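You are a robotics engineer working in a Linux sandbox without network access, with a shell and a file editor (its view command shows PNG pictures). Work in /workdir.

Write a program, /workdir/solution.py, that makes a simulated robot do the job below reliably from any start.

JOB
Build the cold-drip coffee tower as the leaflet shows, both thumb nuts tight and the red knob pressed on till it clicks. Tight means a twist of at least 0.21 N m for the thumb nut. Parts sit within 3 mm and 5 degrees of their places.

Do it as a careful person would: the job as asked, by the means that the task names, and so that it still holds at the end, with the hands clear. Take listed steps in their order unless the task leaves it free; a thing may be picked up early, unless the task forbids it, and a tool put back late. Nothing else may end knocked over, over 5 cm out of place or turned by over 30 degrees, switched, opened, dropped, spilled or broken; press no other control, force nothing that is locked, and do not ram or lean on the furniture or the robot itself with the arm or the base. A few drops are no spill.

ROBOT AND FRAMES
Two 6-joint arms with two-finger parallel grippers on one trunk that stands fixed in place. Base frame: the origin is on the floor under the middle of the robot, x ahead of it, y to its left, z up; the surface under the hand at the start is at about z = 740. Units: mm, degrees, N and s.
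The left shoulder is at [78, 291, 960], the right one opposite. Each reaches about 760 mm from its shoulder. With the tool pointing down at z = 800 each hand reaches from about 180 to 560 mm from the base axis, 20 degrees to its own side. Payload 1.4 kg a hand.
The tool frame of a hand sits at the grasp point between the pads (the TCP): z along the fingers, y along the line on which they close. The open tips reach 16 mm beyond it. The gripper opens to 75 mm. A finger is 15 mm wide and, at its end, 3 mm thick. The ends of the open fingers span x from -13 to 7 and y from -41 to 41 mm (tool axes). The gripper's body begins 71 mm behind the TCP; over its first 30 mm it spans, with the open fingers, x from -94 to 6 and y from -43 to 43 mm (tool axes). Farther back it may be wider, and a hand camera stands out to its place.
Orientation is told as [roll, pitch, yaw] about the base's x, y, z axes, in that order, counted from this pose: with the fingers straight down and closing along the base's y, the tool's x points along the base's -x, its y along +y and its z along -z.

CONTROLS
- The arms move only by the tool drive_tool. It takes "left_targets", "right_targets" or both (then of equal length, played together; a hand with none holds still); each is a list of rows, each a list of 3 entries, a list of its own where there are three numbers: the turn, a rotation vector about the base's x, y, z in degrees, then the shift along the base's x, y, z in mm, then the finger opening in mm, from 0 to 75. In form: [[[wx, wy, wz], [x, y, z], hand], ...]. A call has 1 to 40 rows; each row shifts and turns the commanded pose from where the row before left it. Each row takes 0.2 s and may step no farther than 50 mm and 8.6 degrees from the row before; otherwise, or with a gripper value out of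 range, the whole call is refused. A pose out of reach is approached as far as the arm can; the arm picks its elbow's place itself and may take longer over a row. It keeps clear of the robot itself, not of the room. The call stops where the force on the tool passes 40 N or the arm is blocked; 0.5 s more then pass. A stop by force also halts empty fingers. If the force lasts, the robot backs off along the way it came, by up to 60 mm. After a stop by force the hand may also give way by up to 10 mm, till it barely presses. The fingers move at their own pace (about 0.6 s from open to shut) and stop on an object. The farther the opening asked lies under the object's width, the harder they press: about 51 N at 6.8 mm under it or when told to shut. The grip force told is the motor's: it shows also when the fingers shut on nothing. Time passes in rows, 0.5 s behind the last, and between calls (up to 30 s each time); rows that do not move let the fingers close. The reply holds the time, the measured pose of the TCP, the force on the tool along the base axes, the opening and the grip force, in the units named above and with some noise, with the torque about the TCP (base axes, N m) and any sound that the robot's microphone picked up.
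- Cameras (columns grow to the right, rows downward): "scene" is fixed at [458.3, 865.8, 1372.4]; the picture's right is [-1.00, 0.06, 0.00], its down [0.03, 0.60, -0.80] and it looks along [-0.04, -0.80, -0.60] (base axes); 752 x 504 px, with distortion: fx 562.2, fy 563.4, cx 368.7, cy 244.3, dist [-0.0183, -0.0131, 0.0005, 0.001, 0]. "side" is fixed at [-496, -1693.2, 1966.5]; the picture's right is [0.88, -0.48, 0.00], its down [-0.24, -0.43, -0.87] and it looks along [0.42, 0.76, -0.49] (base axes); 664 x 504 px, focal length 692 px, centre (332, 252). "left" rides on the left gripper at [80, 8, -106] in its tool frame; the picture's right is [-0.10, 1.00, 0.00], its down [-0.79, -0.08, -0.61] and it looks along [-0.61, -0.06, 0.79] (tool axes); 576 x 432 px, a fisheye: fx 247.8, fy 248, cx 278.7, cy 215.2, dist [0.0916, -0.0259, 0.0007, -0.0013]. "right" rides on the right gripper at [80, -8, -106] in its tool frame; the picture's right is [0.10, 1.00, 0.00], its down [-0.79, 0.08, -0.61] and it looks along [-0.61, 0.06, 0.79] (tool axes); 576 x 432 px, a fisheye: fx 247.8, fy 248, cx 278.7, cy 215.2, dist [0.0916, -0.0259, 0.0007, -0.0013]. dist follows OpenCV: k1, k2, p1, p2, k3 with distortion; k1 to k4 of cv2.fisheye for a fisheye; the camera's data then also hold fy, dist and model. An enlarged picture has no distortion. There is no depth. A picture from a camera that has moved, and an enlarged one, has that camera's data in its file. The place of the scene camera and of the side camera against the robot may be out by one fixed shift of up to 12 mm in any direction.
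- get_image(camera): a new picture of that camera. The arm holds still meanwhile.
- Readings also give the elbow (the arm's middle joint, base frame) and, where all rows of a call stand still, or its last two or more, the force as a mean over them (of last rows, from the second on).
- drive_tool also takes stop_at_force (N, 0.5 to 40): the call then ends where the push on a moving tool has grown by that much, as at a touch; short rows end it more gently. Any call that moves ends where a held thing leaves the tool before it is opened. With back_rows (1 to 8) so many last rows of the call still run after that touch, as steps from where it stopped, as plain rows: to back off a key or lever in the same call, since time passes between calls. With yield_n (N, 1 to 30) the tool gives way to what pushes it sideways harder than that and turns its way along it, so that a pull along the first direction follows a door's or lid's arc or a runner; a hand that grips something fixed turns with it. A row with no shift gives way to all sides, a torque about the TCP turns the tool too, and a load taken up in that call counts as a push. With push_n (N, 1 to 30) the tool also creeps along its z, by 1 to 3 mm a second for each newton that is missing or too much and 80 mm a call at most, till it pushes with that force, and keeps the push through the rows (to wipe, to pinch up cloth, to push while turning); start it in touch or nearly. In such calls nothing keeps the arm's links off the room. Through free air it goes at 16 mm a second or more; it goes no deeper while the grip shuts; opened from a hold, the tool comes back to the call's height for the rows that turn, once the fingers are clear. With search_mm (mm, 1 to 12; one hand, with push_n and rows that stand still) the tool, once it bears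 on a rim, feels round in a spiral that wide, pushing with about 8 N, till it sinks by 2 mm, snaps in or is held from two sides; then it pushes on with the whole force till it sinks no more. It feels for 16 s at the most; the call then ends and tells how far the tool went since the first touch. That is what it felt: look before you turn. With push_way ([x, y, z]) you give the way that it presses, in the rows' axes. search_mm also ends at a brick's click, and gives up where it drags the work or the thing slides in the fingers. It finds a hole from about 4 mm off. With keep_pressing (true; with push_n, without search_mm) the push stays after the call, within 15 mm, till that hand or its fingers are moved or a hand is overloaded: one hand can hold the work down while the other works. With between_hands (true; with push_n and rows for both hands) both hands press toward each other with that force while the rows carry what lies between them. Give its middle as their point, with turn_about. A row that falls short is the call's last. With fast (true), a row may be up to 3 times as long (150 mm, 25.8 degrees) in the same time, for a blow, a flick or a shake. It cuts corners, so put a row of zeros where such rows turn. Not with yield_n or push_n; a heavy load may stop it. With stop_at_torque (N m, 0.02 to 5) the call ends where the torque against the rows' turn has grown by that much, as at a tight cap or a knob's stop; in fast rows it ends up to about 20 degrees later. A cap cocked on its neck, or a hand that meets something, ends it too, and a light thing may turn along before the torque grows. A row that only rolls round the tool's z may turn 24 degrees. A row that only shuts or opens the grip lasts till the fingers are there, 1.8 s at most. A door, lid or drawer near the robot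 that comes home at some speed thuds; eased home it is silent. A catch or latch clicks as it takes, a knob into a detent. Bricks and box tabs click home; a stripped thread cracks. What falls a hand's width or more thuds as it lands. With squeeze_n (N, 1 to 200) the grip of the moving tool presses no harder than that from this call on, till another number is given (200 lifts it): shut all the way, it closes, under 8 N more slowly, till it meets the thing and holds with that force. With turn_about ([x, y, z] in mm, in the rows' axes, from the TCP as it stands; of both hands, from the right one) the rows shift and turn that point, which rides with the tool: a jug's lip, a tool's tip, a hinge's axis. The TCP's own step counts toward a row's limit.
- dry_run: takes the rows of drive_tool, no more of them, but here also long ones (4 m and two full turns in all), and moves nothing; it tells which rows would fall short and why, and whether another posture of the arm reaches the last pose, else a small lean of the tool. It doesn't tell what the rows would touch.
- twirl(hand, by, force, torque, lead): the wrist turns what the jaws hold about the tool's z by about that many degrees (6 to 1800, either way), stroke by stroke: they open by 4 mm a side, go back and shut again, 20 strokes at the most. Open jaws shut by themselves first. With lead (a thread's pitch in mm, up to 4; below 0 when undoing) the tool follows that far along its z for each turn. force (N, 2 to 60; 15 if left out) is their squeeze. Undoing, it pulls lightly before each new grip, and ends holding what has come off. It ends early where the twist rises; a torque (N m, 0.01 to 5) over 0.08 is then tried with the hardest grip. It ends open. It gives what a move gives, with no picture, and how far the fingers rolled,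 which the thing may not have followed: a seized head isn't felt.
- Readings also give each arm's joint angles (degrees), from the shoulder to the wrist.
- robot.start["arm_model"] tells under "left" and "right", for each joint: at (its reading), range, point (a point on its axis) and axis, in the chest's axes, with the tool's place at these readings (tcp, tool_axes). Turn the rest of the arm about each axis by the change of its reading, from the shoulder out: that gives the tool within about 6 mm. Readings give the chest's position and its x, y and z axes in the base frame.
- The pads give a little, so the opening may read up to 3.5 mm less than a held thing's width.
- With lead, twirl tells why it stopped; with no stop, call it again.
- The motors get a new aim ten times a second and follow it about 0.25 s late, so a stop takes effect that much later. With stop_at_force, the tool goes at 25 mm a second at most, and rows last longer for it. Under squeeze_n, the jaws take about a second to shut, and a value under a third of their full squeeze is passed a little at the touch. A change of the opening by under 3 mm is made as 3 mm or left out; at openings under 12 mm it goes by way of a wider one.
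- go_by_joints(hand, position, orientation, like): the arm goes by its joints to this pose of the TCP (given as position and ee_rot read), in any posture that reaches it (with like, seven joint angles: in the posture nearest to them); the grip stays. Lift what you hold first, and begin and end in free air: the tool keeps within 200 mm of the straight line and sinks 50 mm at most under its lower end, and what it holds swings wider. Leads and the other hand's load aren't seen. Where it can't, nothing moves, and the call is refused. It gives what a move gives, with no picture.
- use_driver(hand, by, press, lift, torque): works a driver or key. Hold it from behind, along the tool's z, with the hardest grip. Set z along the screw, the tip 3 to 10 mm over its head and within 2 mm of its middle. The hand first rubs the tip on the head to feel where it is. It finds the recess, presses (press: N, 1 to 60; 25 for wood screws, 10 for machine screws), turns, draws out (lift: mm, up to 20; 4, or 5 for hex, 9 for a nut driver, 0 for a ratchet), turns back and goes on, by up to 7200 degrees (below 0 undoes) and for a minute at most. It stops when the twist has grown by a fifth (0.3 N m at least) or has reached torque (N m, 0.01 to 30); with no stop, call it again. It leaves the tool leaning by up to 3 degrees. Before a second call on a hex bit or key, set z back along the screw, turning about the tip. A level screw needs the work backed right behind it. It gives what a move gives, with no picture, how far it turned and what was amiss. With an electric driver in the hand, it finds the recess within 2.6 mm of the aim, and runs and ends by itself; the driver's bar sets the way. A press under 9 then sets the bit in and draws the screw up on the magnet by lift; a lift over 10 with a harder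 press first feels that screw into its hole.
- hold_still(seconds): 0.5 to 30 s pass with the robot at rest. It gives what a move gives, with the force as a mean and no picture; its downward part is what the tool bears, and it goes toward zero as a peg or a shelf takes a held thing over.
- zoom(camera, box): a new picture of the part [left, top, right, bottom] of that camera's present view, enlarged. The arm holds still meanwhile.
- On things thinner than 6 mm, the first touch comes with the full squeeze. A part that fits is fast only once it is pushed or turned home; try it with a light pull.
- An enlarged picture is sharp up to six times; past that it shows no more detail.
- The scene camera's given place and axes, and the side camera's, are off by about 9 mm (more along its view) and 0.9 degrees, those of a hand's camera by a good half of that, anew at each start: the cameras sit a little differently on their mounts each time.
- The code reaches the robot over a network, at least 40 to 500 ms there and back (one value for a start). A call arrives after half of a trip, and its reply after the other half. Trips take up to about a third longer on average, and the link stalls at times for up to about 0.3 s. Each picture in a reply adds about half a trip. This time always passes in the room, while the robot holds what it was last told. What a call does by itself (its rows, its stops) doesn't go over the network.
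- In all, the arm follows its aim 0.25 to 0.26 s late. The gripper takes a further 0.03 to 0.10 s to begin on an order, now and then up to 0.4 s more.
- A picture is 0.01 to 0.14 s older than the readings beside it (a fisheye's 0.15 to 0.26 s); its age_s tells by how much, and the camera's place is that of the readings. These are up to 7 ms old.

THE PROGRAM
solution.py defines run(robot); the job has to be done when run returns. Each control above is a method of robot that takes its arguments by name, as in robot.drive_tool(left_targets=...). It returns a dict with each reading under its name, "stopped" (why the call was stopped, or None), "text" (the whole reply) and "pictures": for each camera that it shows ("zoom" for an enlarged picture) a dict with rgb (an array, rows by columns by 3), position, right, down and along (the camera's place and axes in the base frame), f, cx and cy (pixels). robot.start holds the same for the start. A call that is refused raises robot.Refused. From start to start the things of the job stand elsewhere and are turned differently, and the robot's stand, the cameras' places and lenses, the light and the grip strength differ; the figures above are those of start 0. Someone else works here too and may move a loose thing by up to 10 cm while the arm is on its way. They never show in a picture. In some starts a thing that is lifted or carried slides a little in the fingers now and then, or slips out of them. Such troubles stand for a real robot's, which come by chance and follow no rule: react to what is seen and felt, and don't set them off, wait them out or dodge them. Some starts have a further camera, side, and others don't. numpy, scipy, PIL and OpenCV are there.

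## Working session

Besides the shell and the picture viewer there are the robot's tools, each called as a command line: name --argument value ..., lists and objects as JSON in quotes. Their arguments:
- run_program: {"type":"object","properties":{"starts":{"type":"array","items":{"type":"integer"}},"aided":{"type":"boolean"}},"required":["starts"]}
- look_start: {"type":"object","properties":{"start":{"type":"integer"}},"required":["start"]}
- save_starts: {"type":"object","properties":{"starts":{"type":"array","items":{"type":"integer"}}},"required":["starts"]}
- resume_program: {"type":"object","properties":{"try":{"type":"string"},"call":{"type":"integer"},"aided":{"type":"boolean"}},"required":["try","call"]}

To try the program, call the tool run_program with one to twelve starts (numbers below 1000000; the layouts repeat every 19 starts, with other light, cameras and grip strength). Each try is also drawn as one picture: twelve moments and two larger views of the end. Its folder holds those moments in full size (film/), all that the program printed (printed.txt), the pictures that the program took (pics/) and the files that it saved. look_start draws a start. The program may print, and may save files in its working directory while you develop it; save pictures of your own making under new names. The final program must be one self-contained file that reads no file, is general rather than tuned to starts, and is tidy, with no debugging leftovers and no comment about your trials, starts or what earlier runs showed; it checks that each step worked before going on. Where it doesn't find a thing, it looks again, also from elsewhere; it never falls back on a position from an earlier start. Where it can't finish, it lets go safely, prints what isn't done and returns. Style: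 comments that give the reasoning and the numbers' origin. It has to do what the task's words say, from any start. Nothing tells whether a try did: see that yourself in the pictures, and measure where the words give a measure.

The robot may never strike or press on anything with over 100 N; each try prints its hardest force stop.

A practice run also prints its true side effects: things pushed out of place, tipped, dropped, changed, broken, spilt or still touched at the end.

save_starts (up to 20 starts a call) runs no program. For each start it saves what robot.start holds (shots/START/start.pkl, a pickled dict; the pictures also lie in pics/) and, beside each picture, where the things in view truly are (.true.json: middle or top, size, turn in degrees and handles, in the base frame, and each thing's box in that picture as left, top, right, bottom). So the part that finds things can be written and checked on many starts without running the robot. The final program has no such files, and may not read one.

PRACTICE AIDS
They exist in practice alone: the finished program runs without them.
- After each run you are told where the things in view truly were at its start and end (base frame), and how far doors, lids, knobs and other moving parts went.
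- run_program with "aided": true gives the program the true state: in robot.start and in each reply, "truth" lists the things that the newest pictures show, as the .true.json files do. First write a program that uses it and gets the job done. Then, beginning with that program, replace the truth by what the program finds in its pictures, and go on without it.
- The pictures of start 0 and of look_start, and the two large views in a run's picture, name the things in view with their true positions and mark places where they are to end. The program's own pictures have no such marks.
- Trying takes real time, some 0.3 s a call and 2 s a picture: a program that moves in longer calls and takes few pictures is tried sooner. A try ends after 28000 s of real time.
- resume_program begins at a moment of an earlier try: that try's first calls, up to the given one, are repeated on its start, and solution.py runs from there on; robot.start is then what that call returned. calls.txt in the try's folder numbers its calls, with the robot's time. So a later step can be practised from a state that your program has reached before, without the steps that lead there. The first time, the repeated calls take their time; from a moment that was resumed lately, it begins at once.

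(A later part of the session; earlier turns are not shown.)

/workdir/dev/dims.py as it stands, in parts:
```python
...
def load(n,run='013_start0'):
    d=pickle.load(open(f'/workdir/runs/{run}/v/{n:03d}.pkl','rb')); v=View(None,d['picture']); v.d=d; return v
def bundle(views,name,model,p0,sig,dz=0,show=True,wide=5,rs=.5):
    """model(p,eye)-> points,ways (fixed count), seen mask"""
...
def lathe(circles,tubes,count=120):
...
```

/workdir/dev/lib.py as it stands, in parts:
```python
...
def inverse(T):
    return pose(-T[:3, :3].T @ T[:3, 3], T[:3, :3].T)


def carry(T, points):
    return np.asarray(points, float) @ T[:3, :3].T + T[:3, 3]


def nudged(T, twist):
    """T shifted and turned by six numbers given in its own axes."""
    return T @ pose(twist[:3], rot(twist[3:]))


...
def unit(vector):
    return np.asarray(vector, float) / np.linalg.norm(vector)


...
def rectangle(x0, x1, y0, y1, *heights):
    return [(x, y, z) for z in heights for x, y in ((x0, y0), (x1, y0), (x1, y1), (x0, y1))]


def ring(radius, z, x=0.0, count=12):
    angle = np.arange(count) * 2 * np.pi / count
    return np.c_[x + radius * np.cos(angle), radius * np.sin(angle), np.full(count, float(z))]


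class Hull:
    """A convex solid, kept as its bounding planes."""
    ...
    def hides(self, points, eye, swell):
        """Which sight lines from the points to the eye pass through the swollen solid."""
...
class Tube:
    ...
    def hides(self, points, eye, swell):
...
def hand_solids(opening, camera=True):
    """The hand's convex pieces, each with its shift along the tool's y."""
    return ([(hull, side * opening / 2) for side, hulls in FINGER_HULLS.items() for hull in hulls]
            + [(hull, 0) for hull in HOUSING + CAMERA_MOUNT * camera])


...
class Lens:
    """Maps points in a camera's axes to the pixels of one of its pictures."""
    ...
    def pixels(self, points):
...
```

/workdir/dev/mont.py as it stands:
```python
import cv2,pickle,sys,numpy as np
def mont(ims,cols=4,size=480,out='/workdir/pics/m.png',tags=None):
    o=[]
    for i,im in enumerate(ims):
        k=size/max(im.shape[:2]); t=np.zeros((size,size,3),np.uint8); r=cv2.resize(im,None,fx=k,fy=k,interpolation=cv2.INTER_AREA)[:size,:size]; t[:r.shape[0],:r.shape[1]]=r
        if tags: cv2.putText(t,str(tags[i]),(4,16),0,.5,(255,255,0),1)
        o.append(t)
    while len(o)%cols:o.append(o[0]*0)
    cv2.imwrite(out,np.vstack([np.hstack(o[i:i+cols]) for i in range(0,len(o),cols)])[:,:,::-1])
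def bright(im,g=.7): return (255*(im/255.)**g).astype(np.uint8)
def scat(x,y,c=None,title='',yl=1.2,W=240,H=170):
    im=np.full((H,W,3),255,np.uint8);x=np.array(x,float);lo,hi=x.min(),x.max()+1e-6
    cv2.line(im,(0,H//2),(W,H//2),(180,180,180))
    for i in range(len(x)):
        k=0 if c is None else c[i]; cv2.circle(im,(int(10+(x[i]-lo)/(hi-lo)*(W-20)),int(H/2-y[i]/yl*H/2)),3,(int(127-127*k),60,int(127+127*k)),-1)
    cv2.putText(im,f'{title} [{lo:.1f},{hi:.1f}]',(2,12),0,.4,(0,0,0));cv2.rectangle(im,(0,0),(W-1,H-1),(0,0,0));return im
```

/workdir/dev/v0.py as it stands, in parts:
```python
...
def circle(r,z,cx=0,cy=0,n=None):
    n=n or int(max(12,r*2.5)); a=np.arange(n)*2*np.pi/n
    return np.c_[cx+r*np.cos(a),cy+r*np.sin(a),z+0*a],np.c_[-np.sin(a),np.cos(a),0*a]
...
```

View /workdir/pics/m.png

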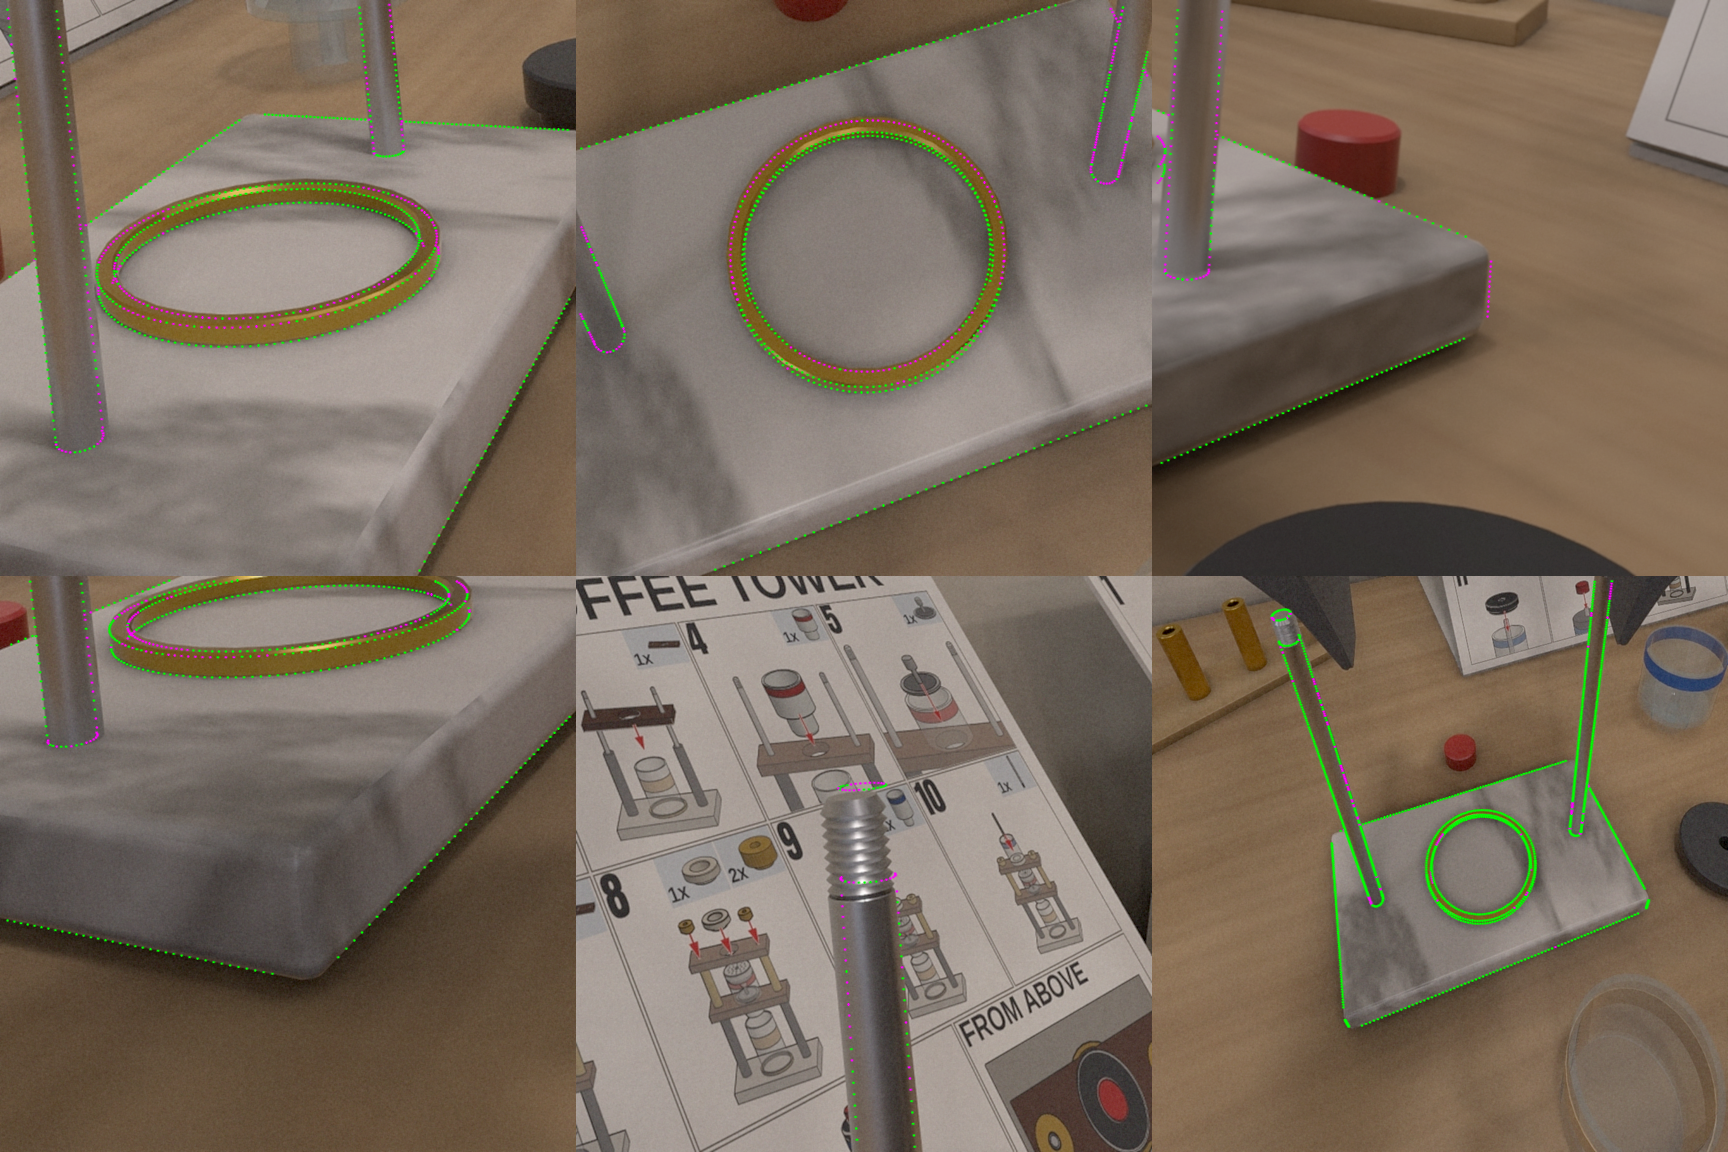

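```bash
cd /workdir && cat > dev/dims2.py <<'E'
from dims import *
def show(n,name,tw,circles,lines=(),gain=3,crop=None,sc=1.5):
    v=load(n); T=nudged(inverse(v.d['pose'])@v.d['bodies'][name],np.array(tw,float))
    im=v.d['picture']['rgb'].astype(np.float32); im=cv2.GaussianBlur(im,(0,0),1.0); lo=cv2.GaussianBlur(im,(0,0),25); im=np.clip((im-lo)*gain+lo*.6+60,0,255).astype(np.uint8)
    im=cv2.resize(im,None,fx=sc,fy=sc)
    for c in circles:
        for u in v.lens.pixels(carry(T,ring(*c,count=24))): cv2.circle(im,(int(((u[0]+.5)*sc-.5)*8),int(((u[1]+.5)*sc-.5)*8)),10,(255,0,0),-1,cv2.LINE_AA,3)
    for a,b in lines:
        for u in v.lens.pixels(carry(T,np.linspace(a,b,14))): cv2.circle(im,(int(((u[0]+.5)*sc-.5)*8),int(((u[1]+.5)*sc-.5)*8)),10,(255,0,0),-1,cv2.LINE_AA,3)
    return im[::-1,::-1].copy()
if __name__=='__main__':
  ims=[show(32,'cup',[2.54,1.19,-.25,-.07,-.35,0],[(19.5,0),(19.5,24),(28,24),(28,66),(25,27)]),
   show(36,'reservoir',[-.39,1.05,-.16,-.06,.3,0],[(14.5,0),(14.5,22),(28,22),(28,78),(4.5,0),(4.5,28),(25,28)]),
   show(34,'cup',[.05,-.61,-.16,-.59,-.11,0],[(19.5,0),(25,66),(28,66),(25,27),(16,27)]),
   show(38,'reservoir',[.03,.14,-1.23,-.24,.25,0],[(25,78),(28,78),(4.5,28),(25,28)])]
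  mont(ims,2,864)
E
cd dev && python3 dims2.py
```

```text
(no output)
```

View /workdir/pics/m.png

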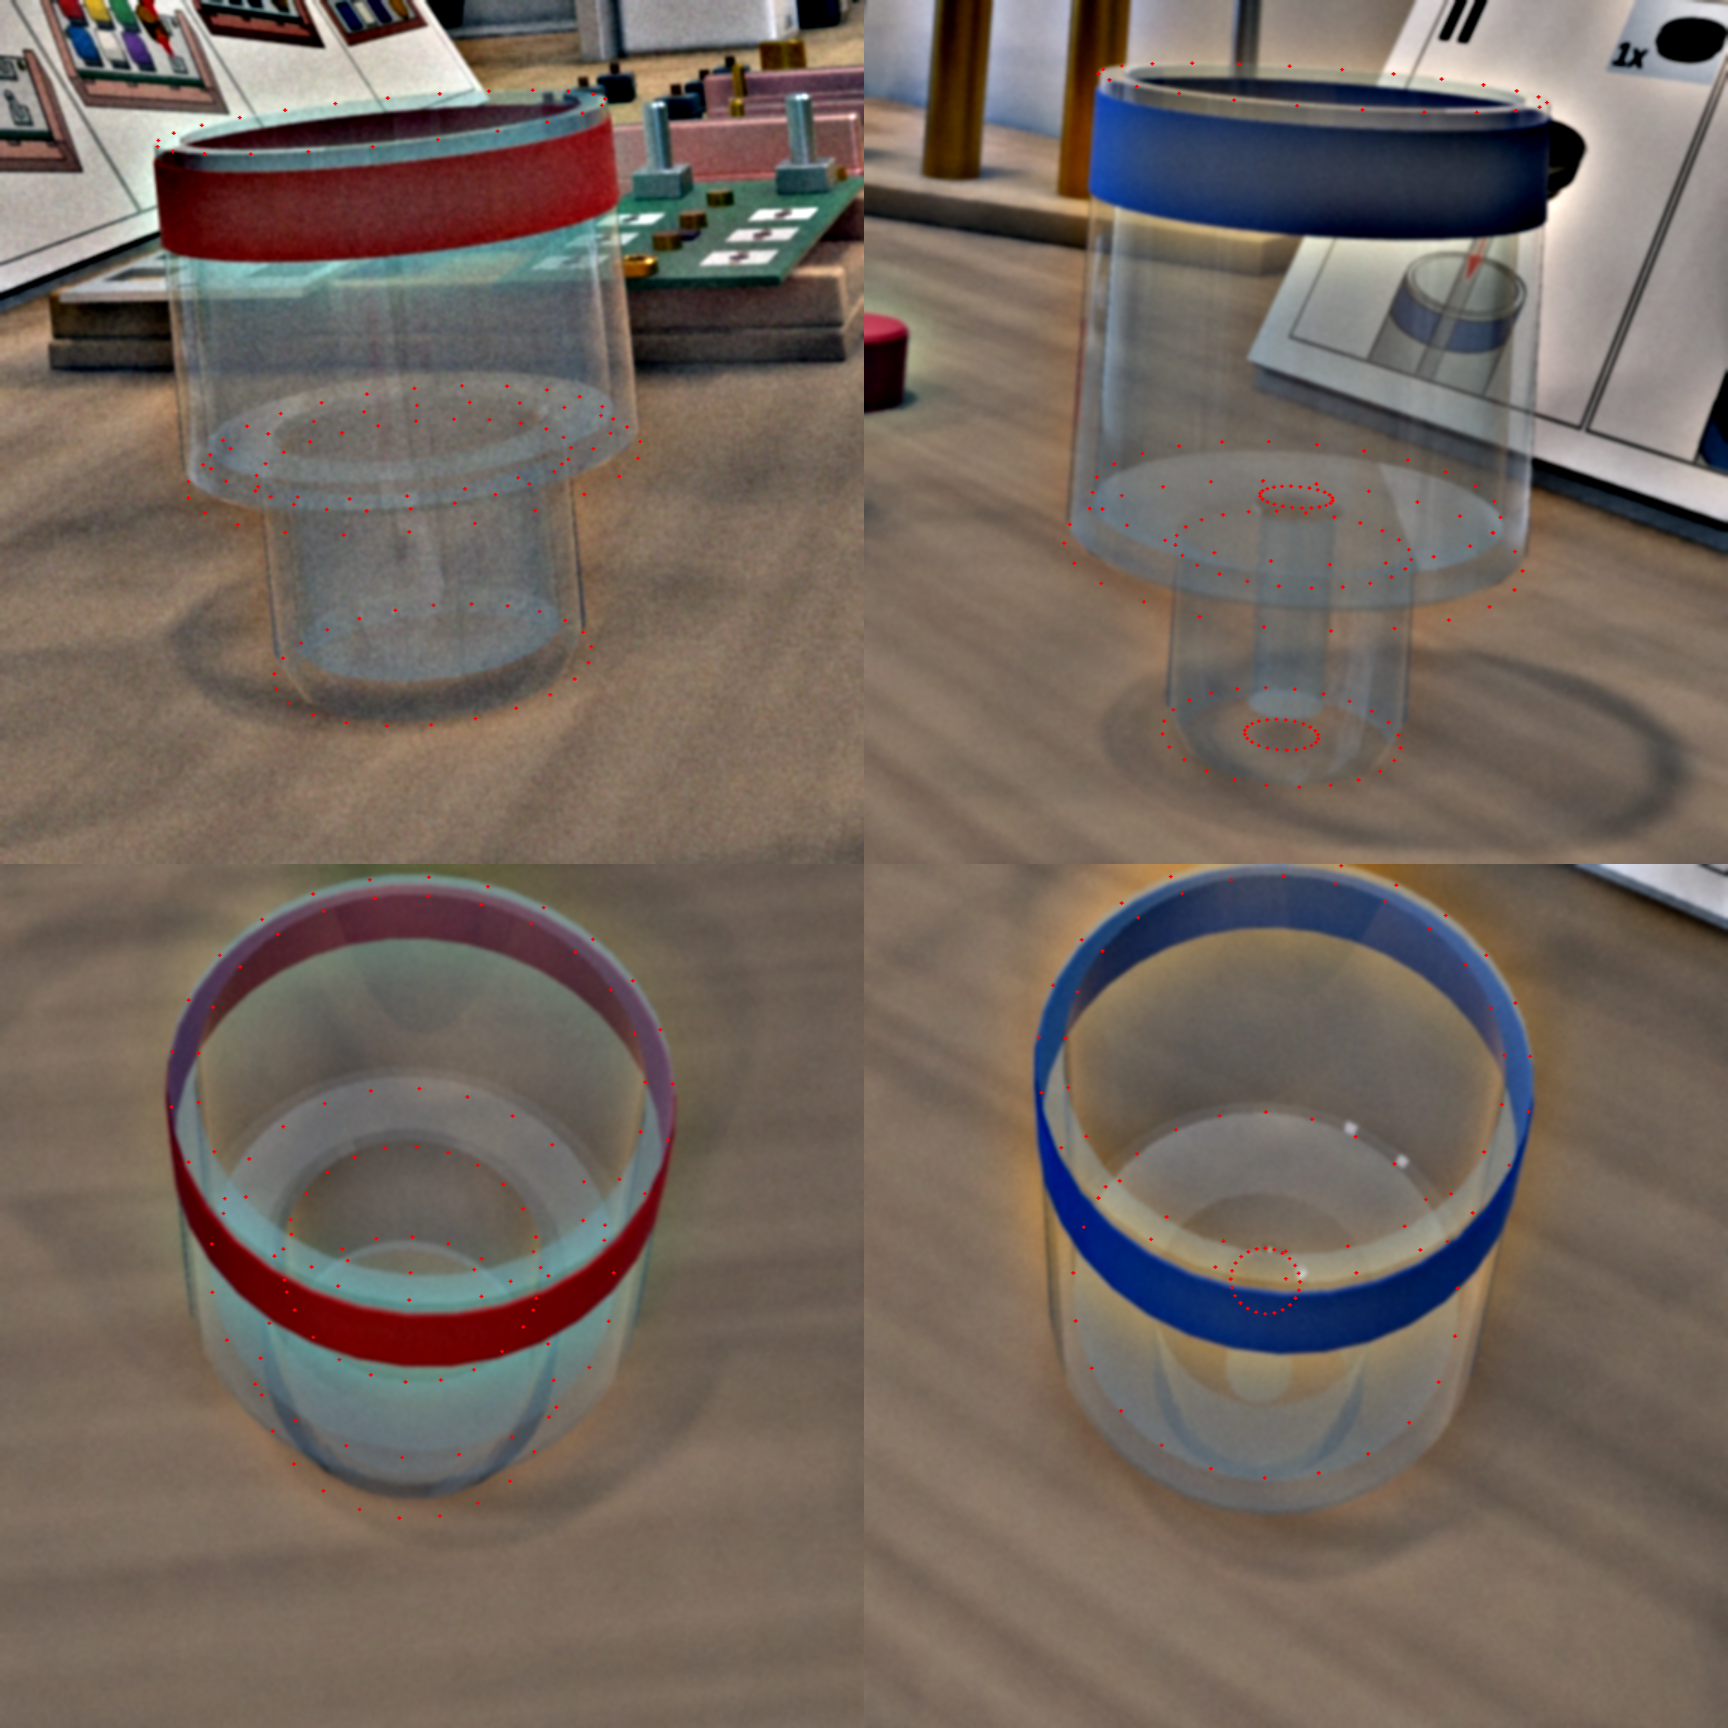

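```bash
cd /workdir/dev && cat > dims3.py <<'E'
from dims2 import *
def shelf(p,eye):
    P=[];W=[]; L,B,H=80,28,12; c=p['c']
    cs=rectangle(-L+c,L-c,-B+c,B-c,c,H-c); hull=Hull(cs)
    for z in(0,4):
        for i in range(4):
            a,b=np.array(cs[z+i]),np.array(cs[z+(i+1)%4]); P.append(np.linspace(a,b,60)[2:-2]);W.append(np.tile(unit(b-a),(56,1)))
    P=np.vstack(P);W=np.vstack(W);V=~hull.hides(P,eye,-.15)
    for r,x in((p['R'],0),(p['r'],p['X']),(p['r'],-p['X'])):
        P=np.vstack([P,ring(r,12,x,60)]);W=np.vstack([W,np.cross((0,0,1),ring(1,0,count=60))]);V=np.r_[V,np.ones(60,bool)]
    return P,W,V
ims=bundle([load(n) for n in(64,76)],'shelf 1',shelf,dict(c=.2,R=20,r=4.5,X=62),{},wide=6)
ims+=bundle([load(n) for n in(70,)],'long 1',lathe([('9-c',100),(9,'100-c'),('b',100),('b-cb','100-cb'),(9,.5)],[('b-cb',9,0,'100-c')]),dict(c=.8,b=5.2,cb=.8),{},wide=4)
v=load(72); print(v.d['bodies']['short 2'][:3,3],v.d['bodies']['rack'][:3,3])
ims+=bundle([v],'short 2',lathe([('9-c',70),(9,'70-c'),('b',70),('b-cb','70-cb'),(9,.5)],[('b-cb',9,0,'70-c')]),dict(c=.8,b=5.2,cb=.8),{},wide=30)
s=SHAPES['rack']
ims.append(show(78,'rack',[0]*6,[(11,30,100),(11,10,100),(5,30,100)],s.lines,1.5,sc=1))
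ims.append(show(70,'rack',[0]*6,[],s.lines,1.5,sc=1))
mont(ims,3,576)
E
python3 dims3.py
```

```text
shelf 1 c=0.08±0.02 R=19.64±0.03 r=4.38±0.06 X=62.27±0.11
   q0.96 rms0.42 [ 0.99 -0.56  0.27  0.14 -0.14 -0.18]
   q0.94 rms0.46 [-0.15 -0.26  0.39 -0.    0.42  0.26]
long 1 c=0.04±0.02 b=5.35±0.03 cb=0.84±0.03
   q0.91 rms0.49 [ 1.85 -0.21 -3.54  0.02  0.44  0.  ]
[628. 173. 750.] [609. 219. 740.]
short 2 c=0.83±0.05 b=4.65±0.11 cb=1.67±0.06
   q0.26 rms0.83 [ 14.23  13.94 -14.04  -2.7    2.45   0.  ]
```

View /workdir/pics/m.png

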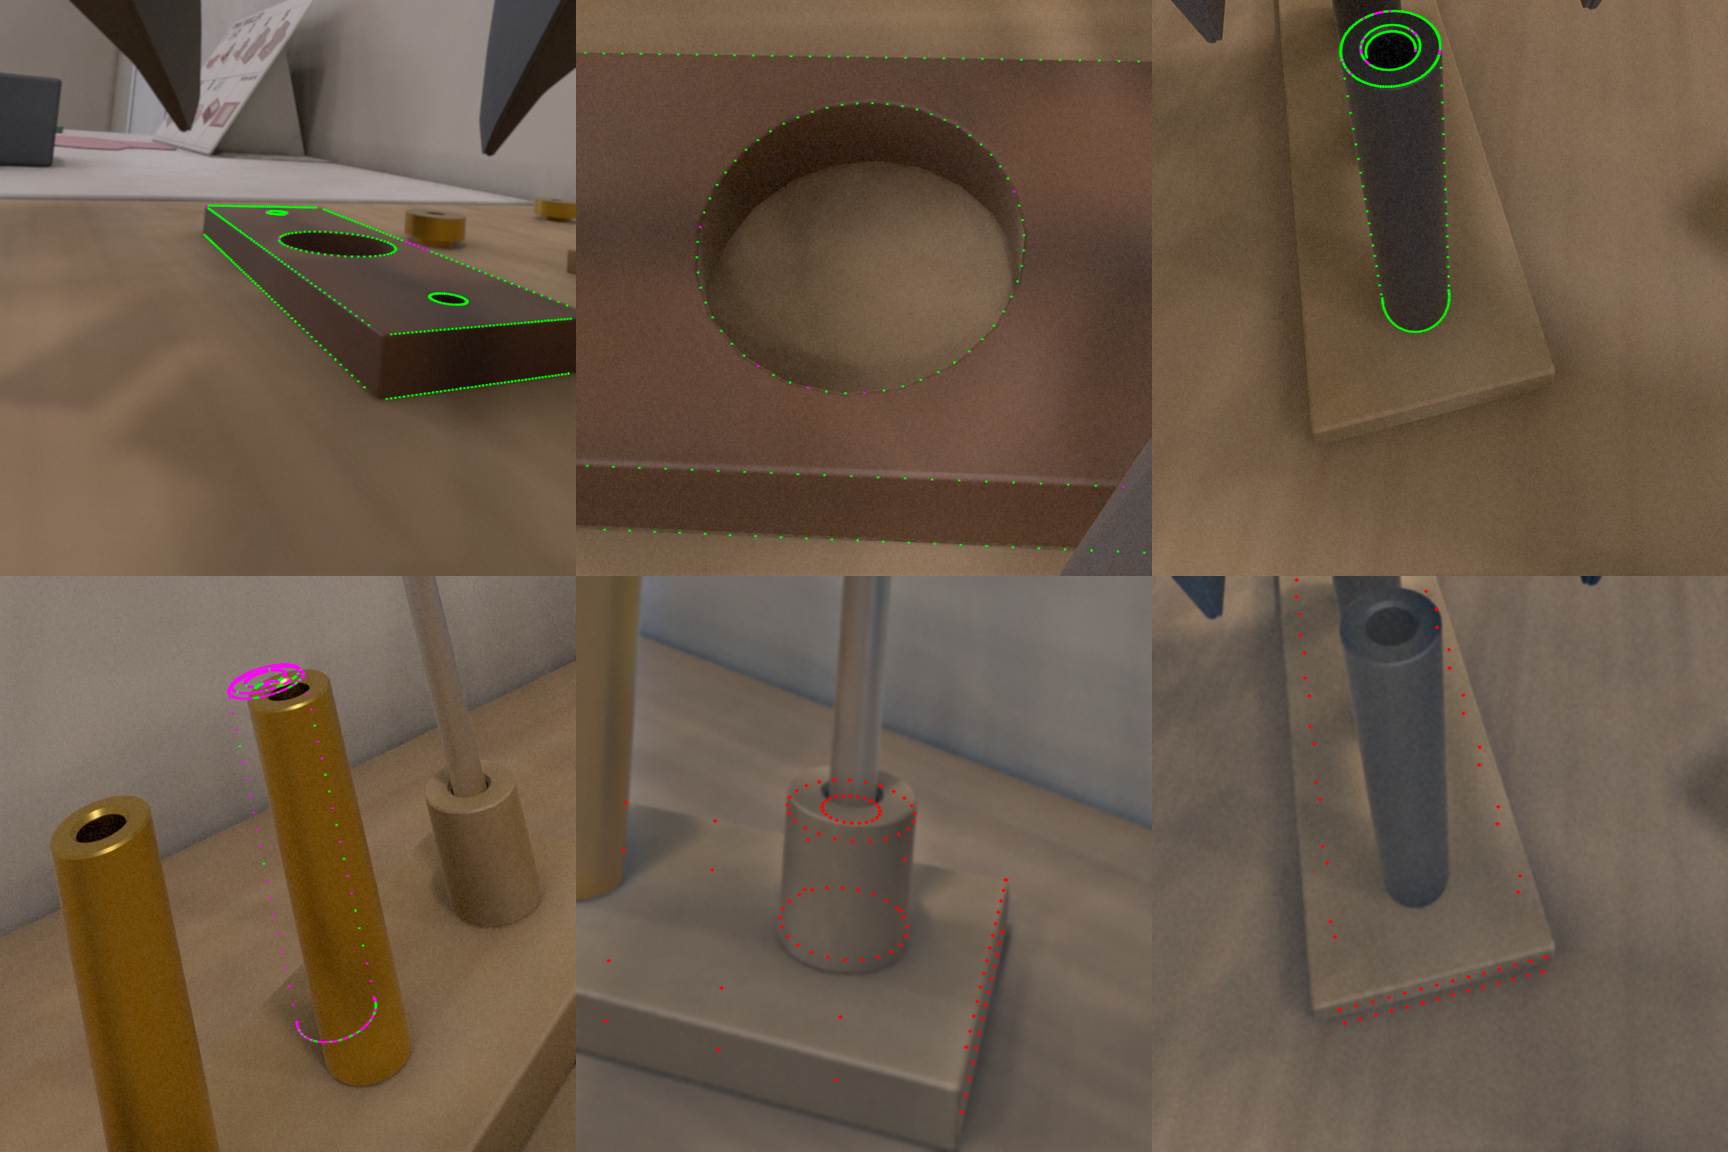

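```bash
cd /workdir/dev && cat > dims4.py <<'E'
from dims2 import *
ims=[]
for n in (83,86,89):
    v=load(n); T=inverse(v.d['pose'])@v.d['arms']['left'][0]; w=v.d['arms']['left'][2]
    im=bright(v.d['picture']['rgb'],.5)
    for hull,y in hand_solids(w):
        px=v.lens.pixels(carry(T,hull.hull.points+(0,y,0)))
        cv2.polylines(im,[cv2.convexHull((px*8).astype(np.int32))],True,(0,255,0),1,cv2.LINE_AA,3)
    ims.append(im[::-1,::-1].copy())
import glob
for f in sorted(glob.glob('/workdir/runs/012_start0/v/*.pkl'))+sorted(glob.glob('/workdir/runs/012_start3/v/*.pkl')):
    d=pickle.load(open(f,'rb'))
    if d['tag']=='fingers':
        print(f,d['camera'],d['arms'][d['camera']][2],d['picture']['f'])
        im=bright(d['picture']['rgb'],.5); L=Lens(d['picture']); T=inverse(d['pose'])@d['arms'][d['camera']][0]
        for hull,y in hand_solids(d['arms'][d['camera']][2])[:6]:
            px=L.pixels(carry(T,hull.hull.points+(0,y,0)))
            cv2.polylines(im,[cv2.convexHull((px*8).astype(np.int32))],True,(0,255,0),1,cv2.LINE_AA,3)
        ims.append(im[::-1,::-1].copy())
mont(ims[:9],3,576)
E
python3 dims4.py
```

```text
/workdir/runs/012_start0/v/026.pkl left 75.1 623.2
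/workdir/runs/012_start0/v/027.pkl right 75.1 576.0
/workdir/runs/012_start0/v/028.pkl left 30.3 1117.5
/workdir/runs/012_start0/v/029.pkl right 29.6 1035.4
/workdir/runs/012_start3/v/026.pkl left 75.1 558.7
/workdir/runs/012_start3/v/027.pkl right 75.1 579.4
/workdir/runs/012_start3/v/028.pkl left 30.3 1006.9
/workdir/runs/012_start3/v/029.pkl right 30.3 1044.7
```

View /workdir/pics/m.png

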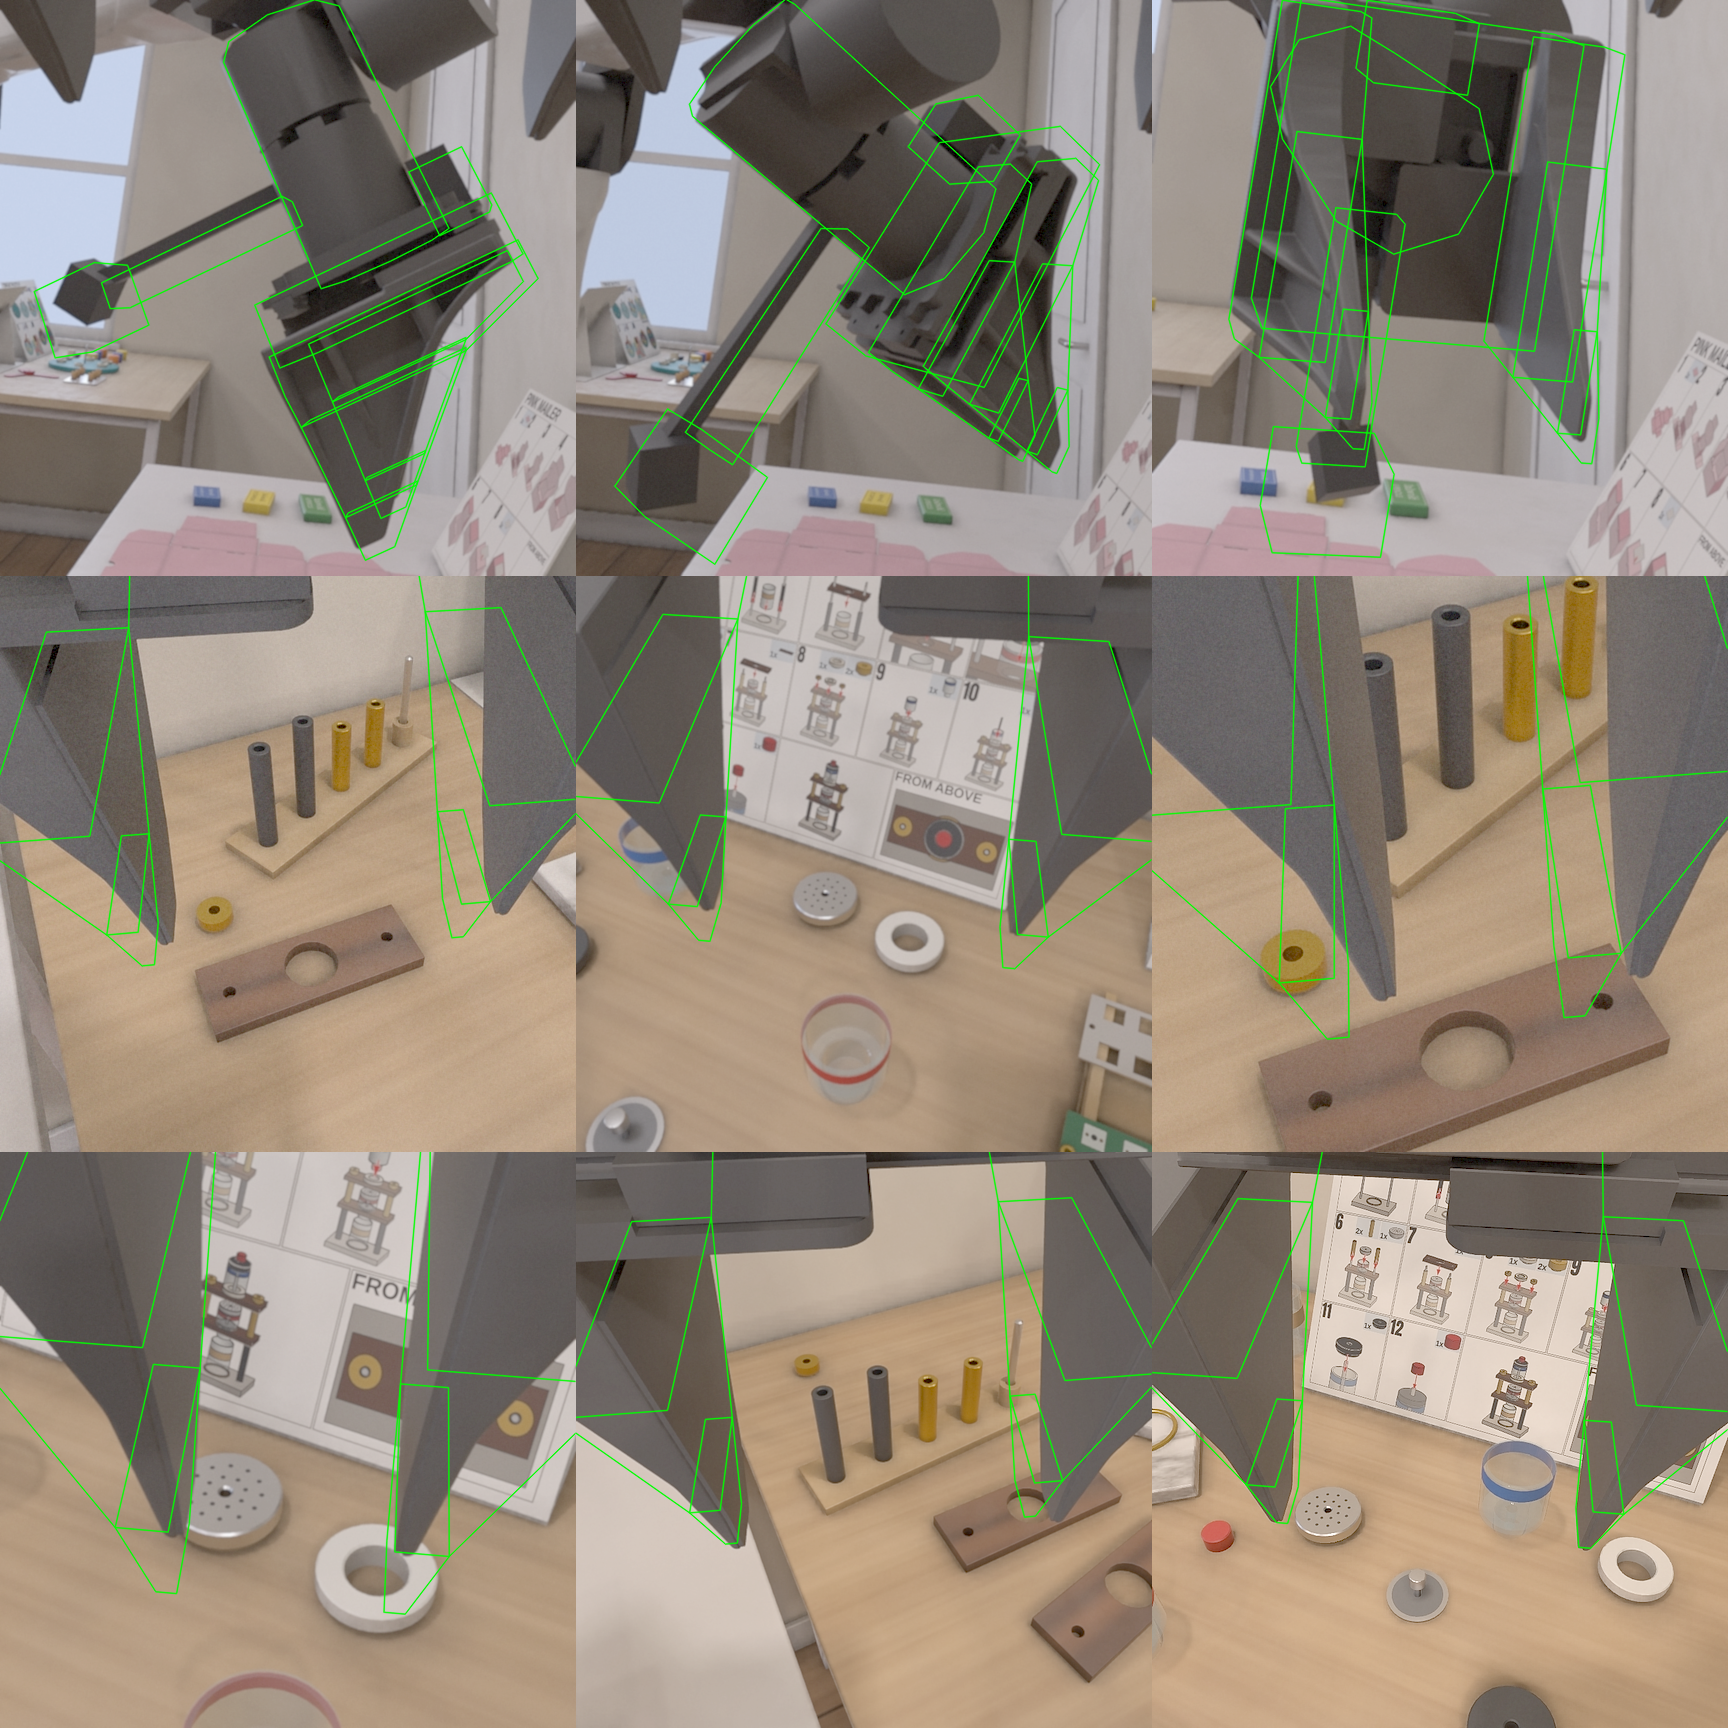

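```bash
cd /workdir/dev && cat > dims5.py <<'E'
from dims2 import *
ims=[]
for r,n in((3,26),(3,28),(3,29),(5,28)):
    d=pickle.load(open(f'/workdir/runs/012_start{r}/v/{n:03d}.pkl','rb')); ims.append(bright(d['picture']['rgb'],.5)[::-1,::-1].copy())
mont(ims,2,576); m=cv2.imread('/workdir/pics/m.png'); cv2.imwrite('/workdir/pics/m.png',cv2.resize(m,None,fx=1.4,fy=1.4,interpolation=cv2.INTER_CUBIC))
E
python3 dims5.py
```

```text
(no output)
```

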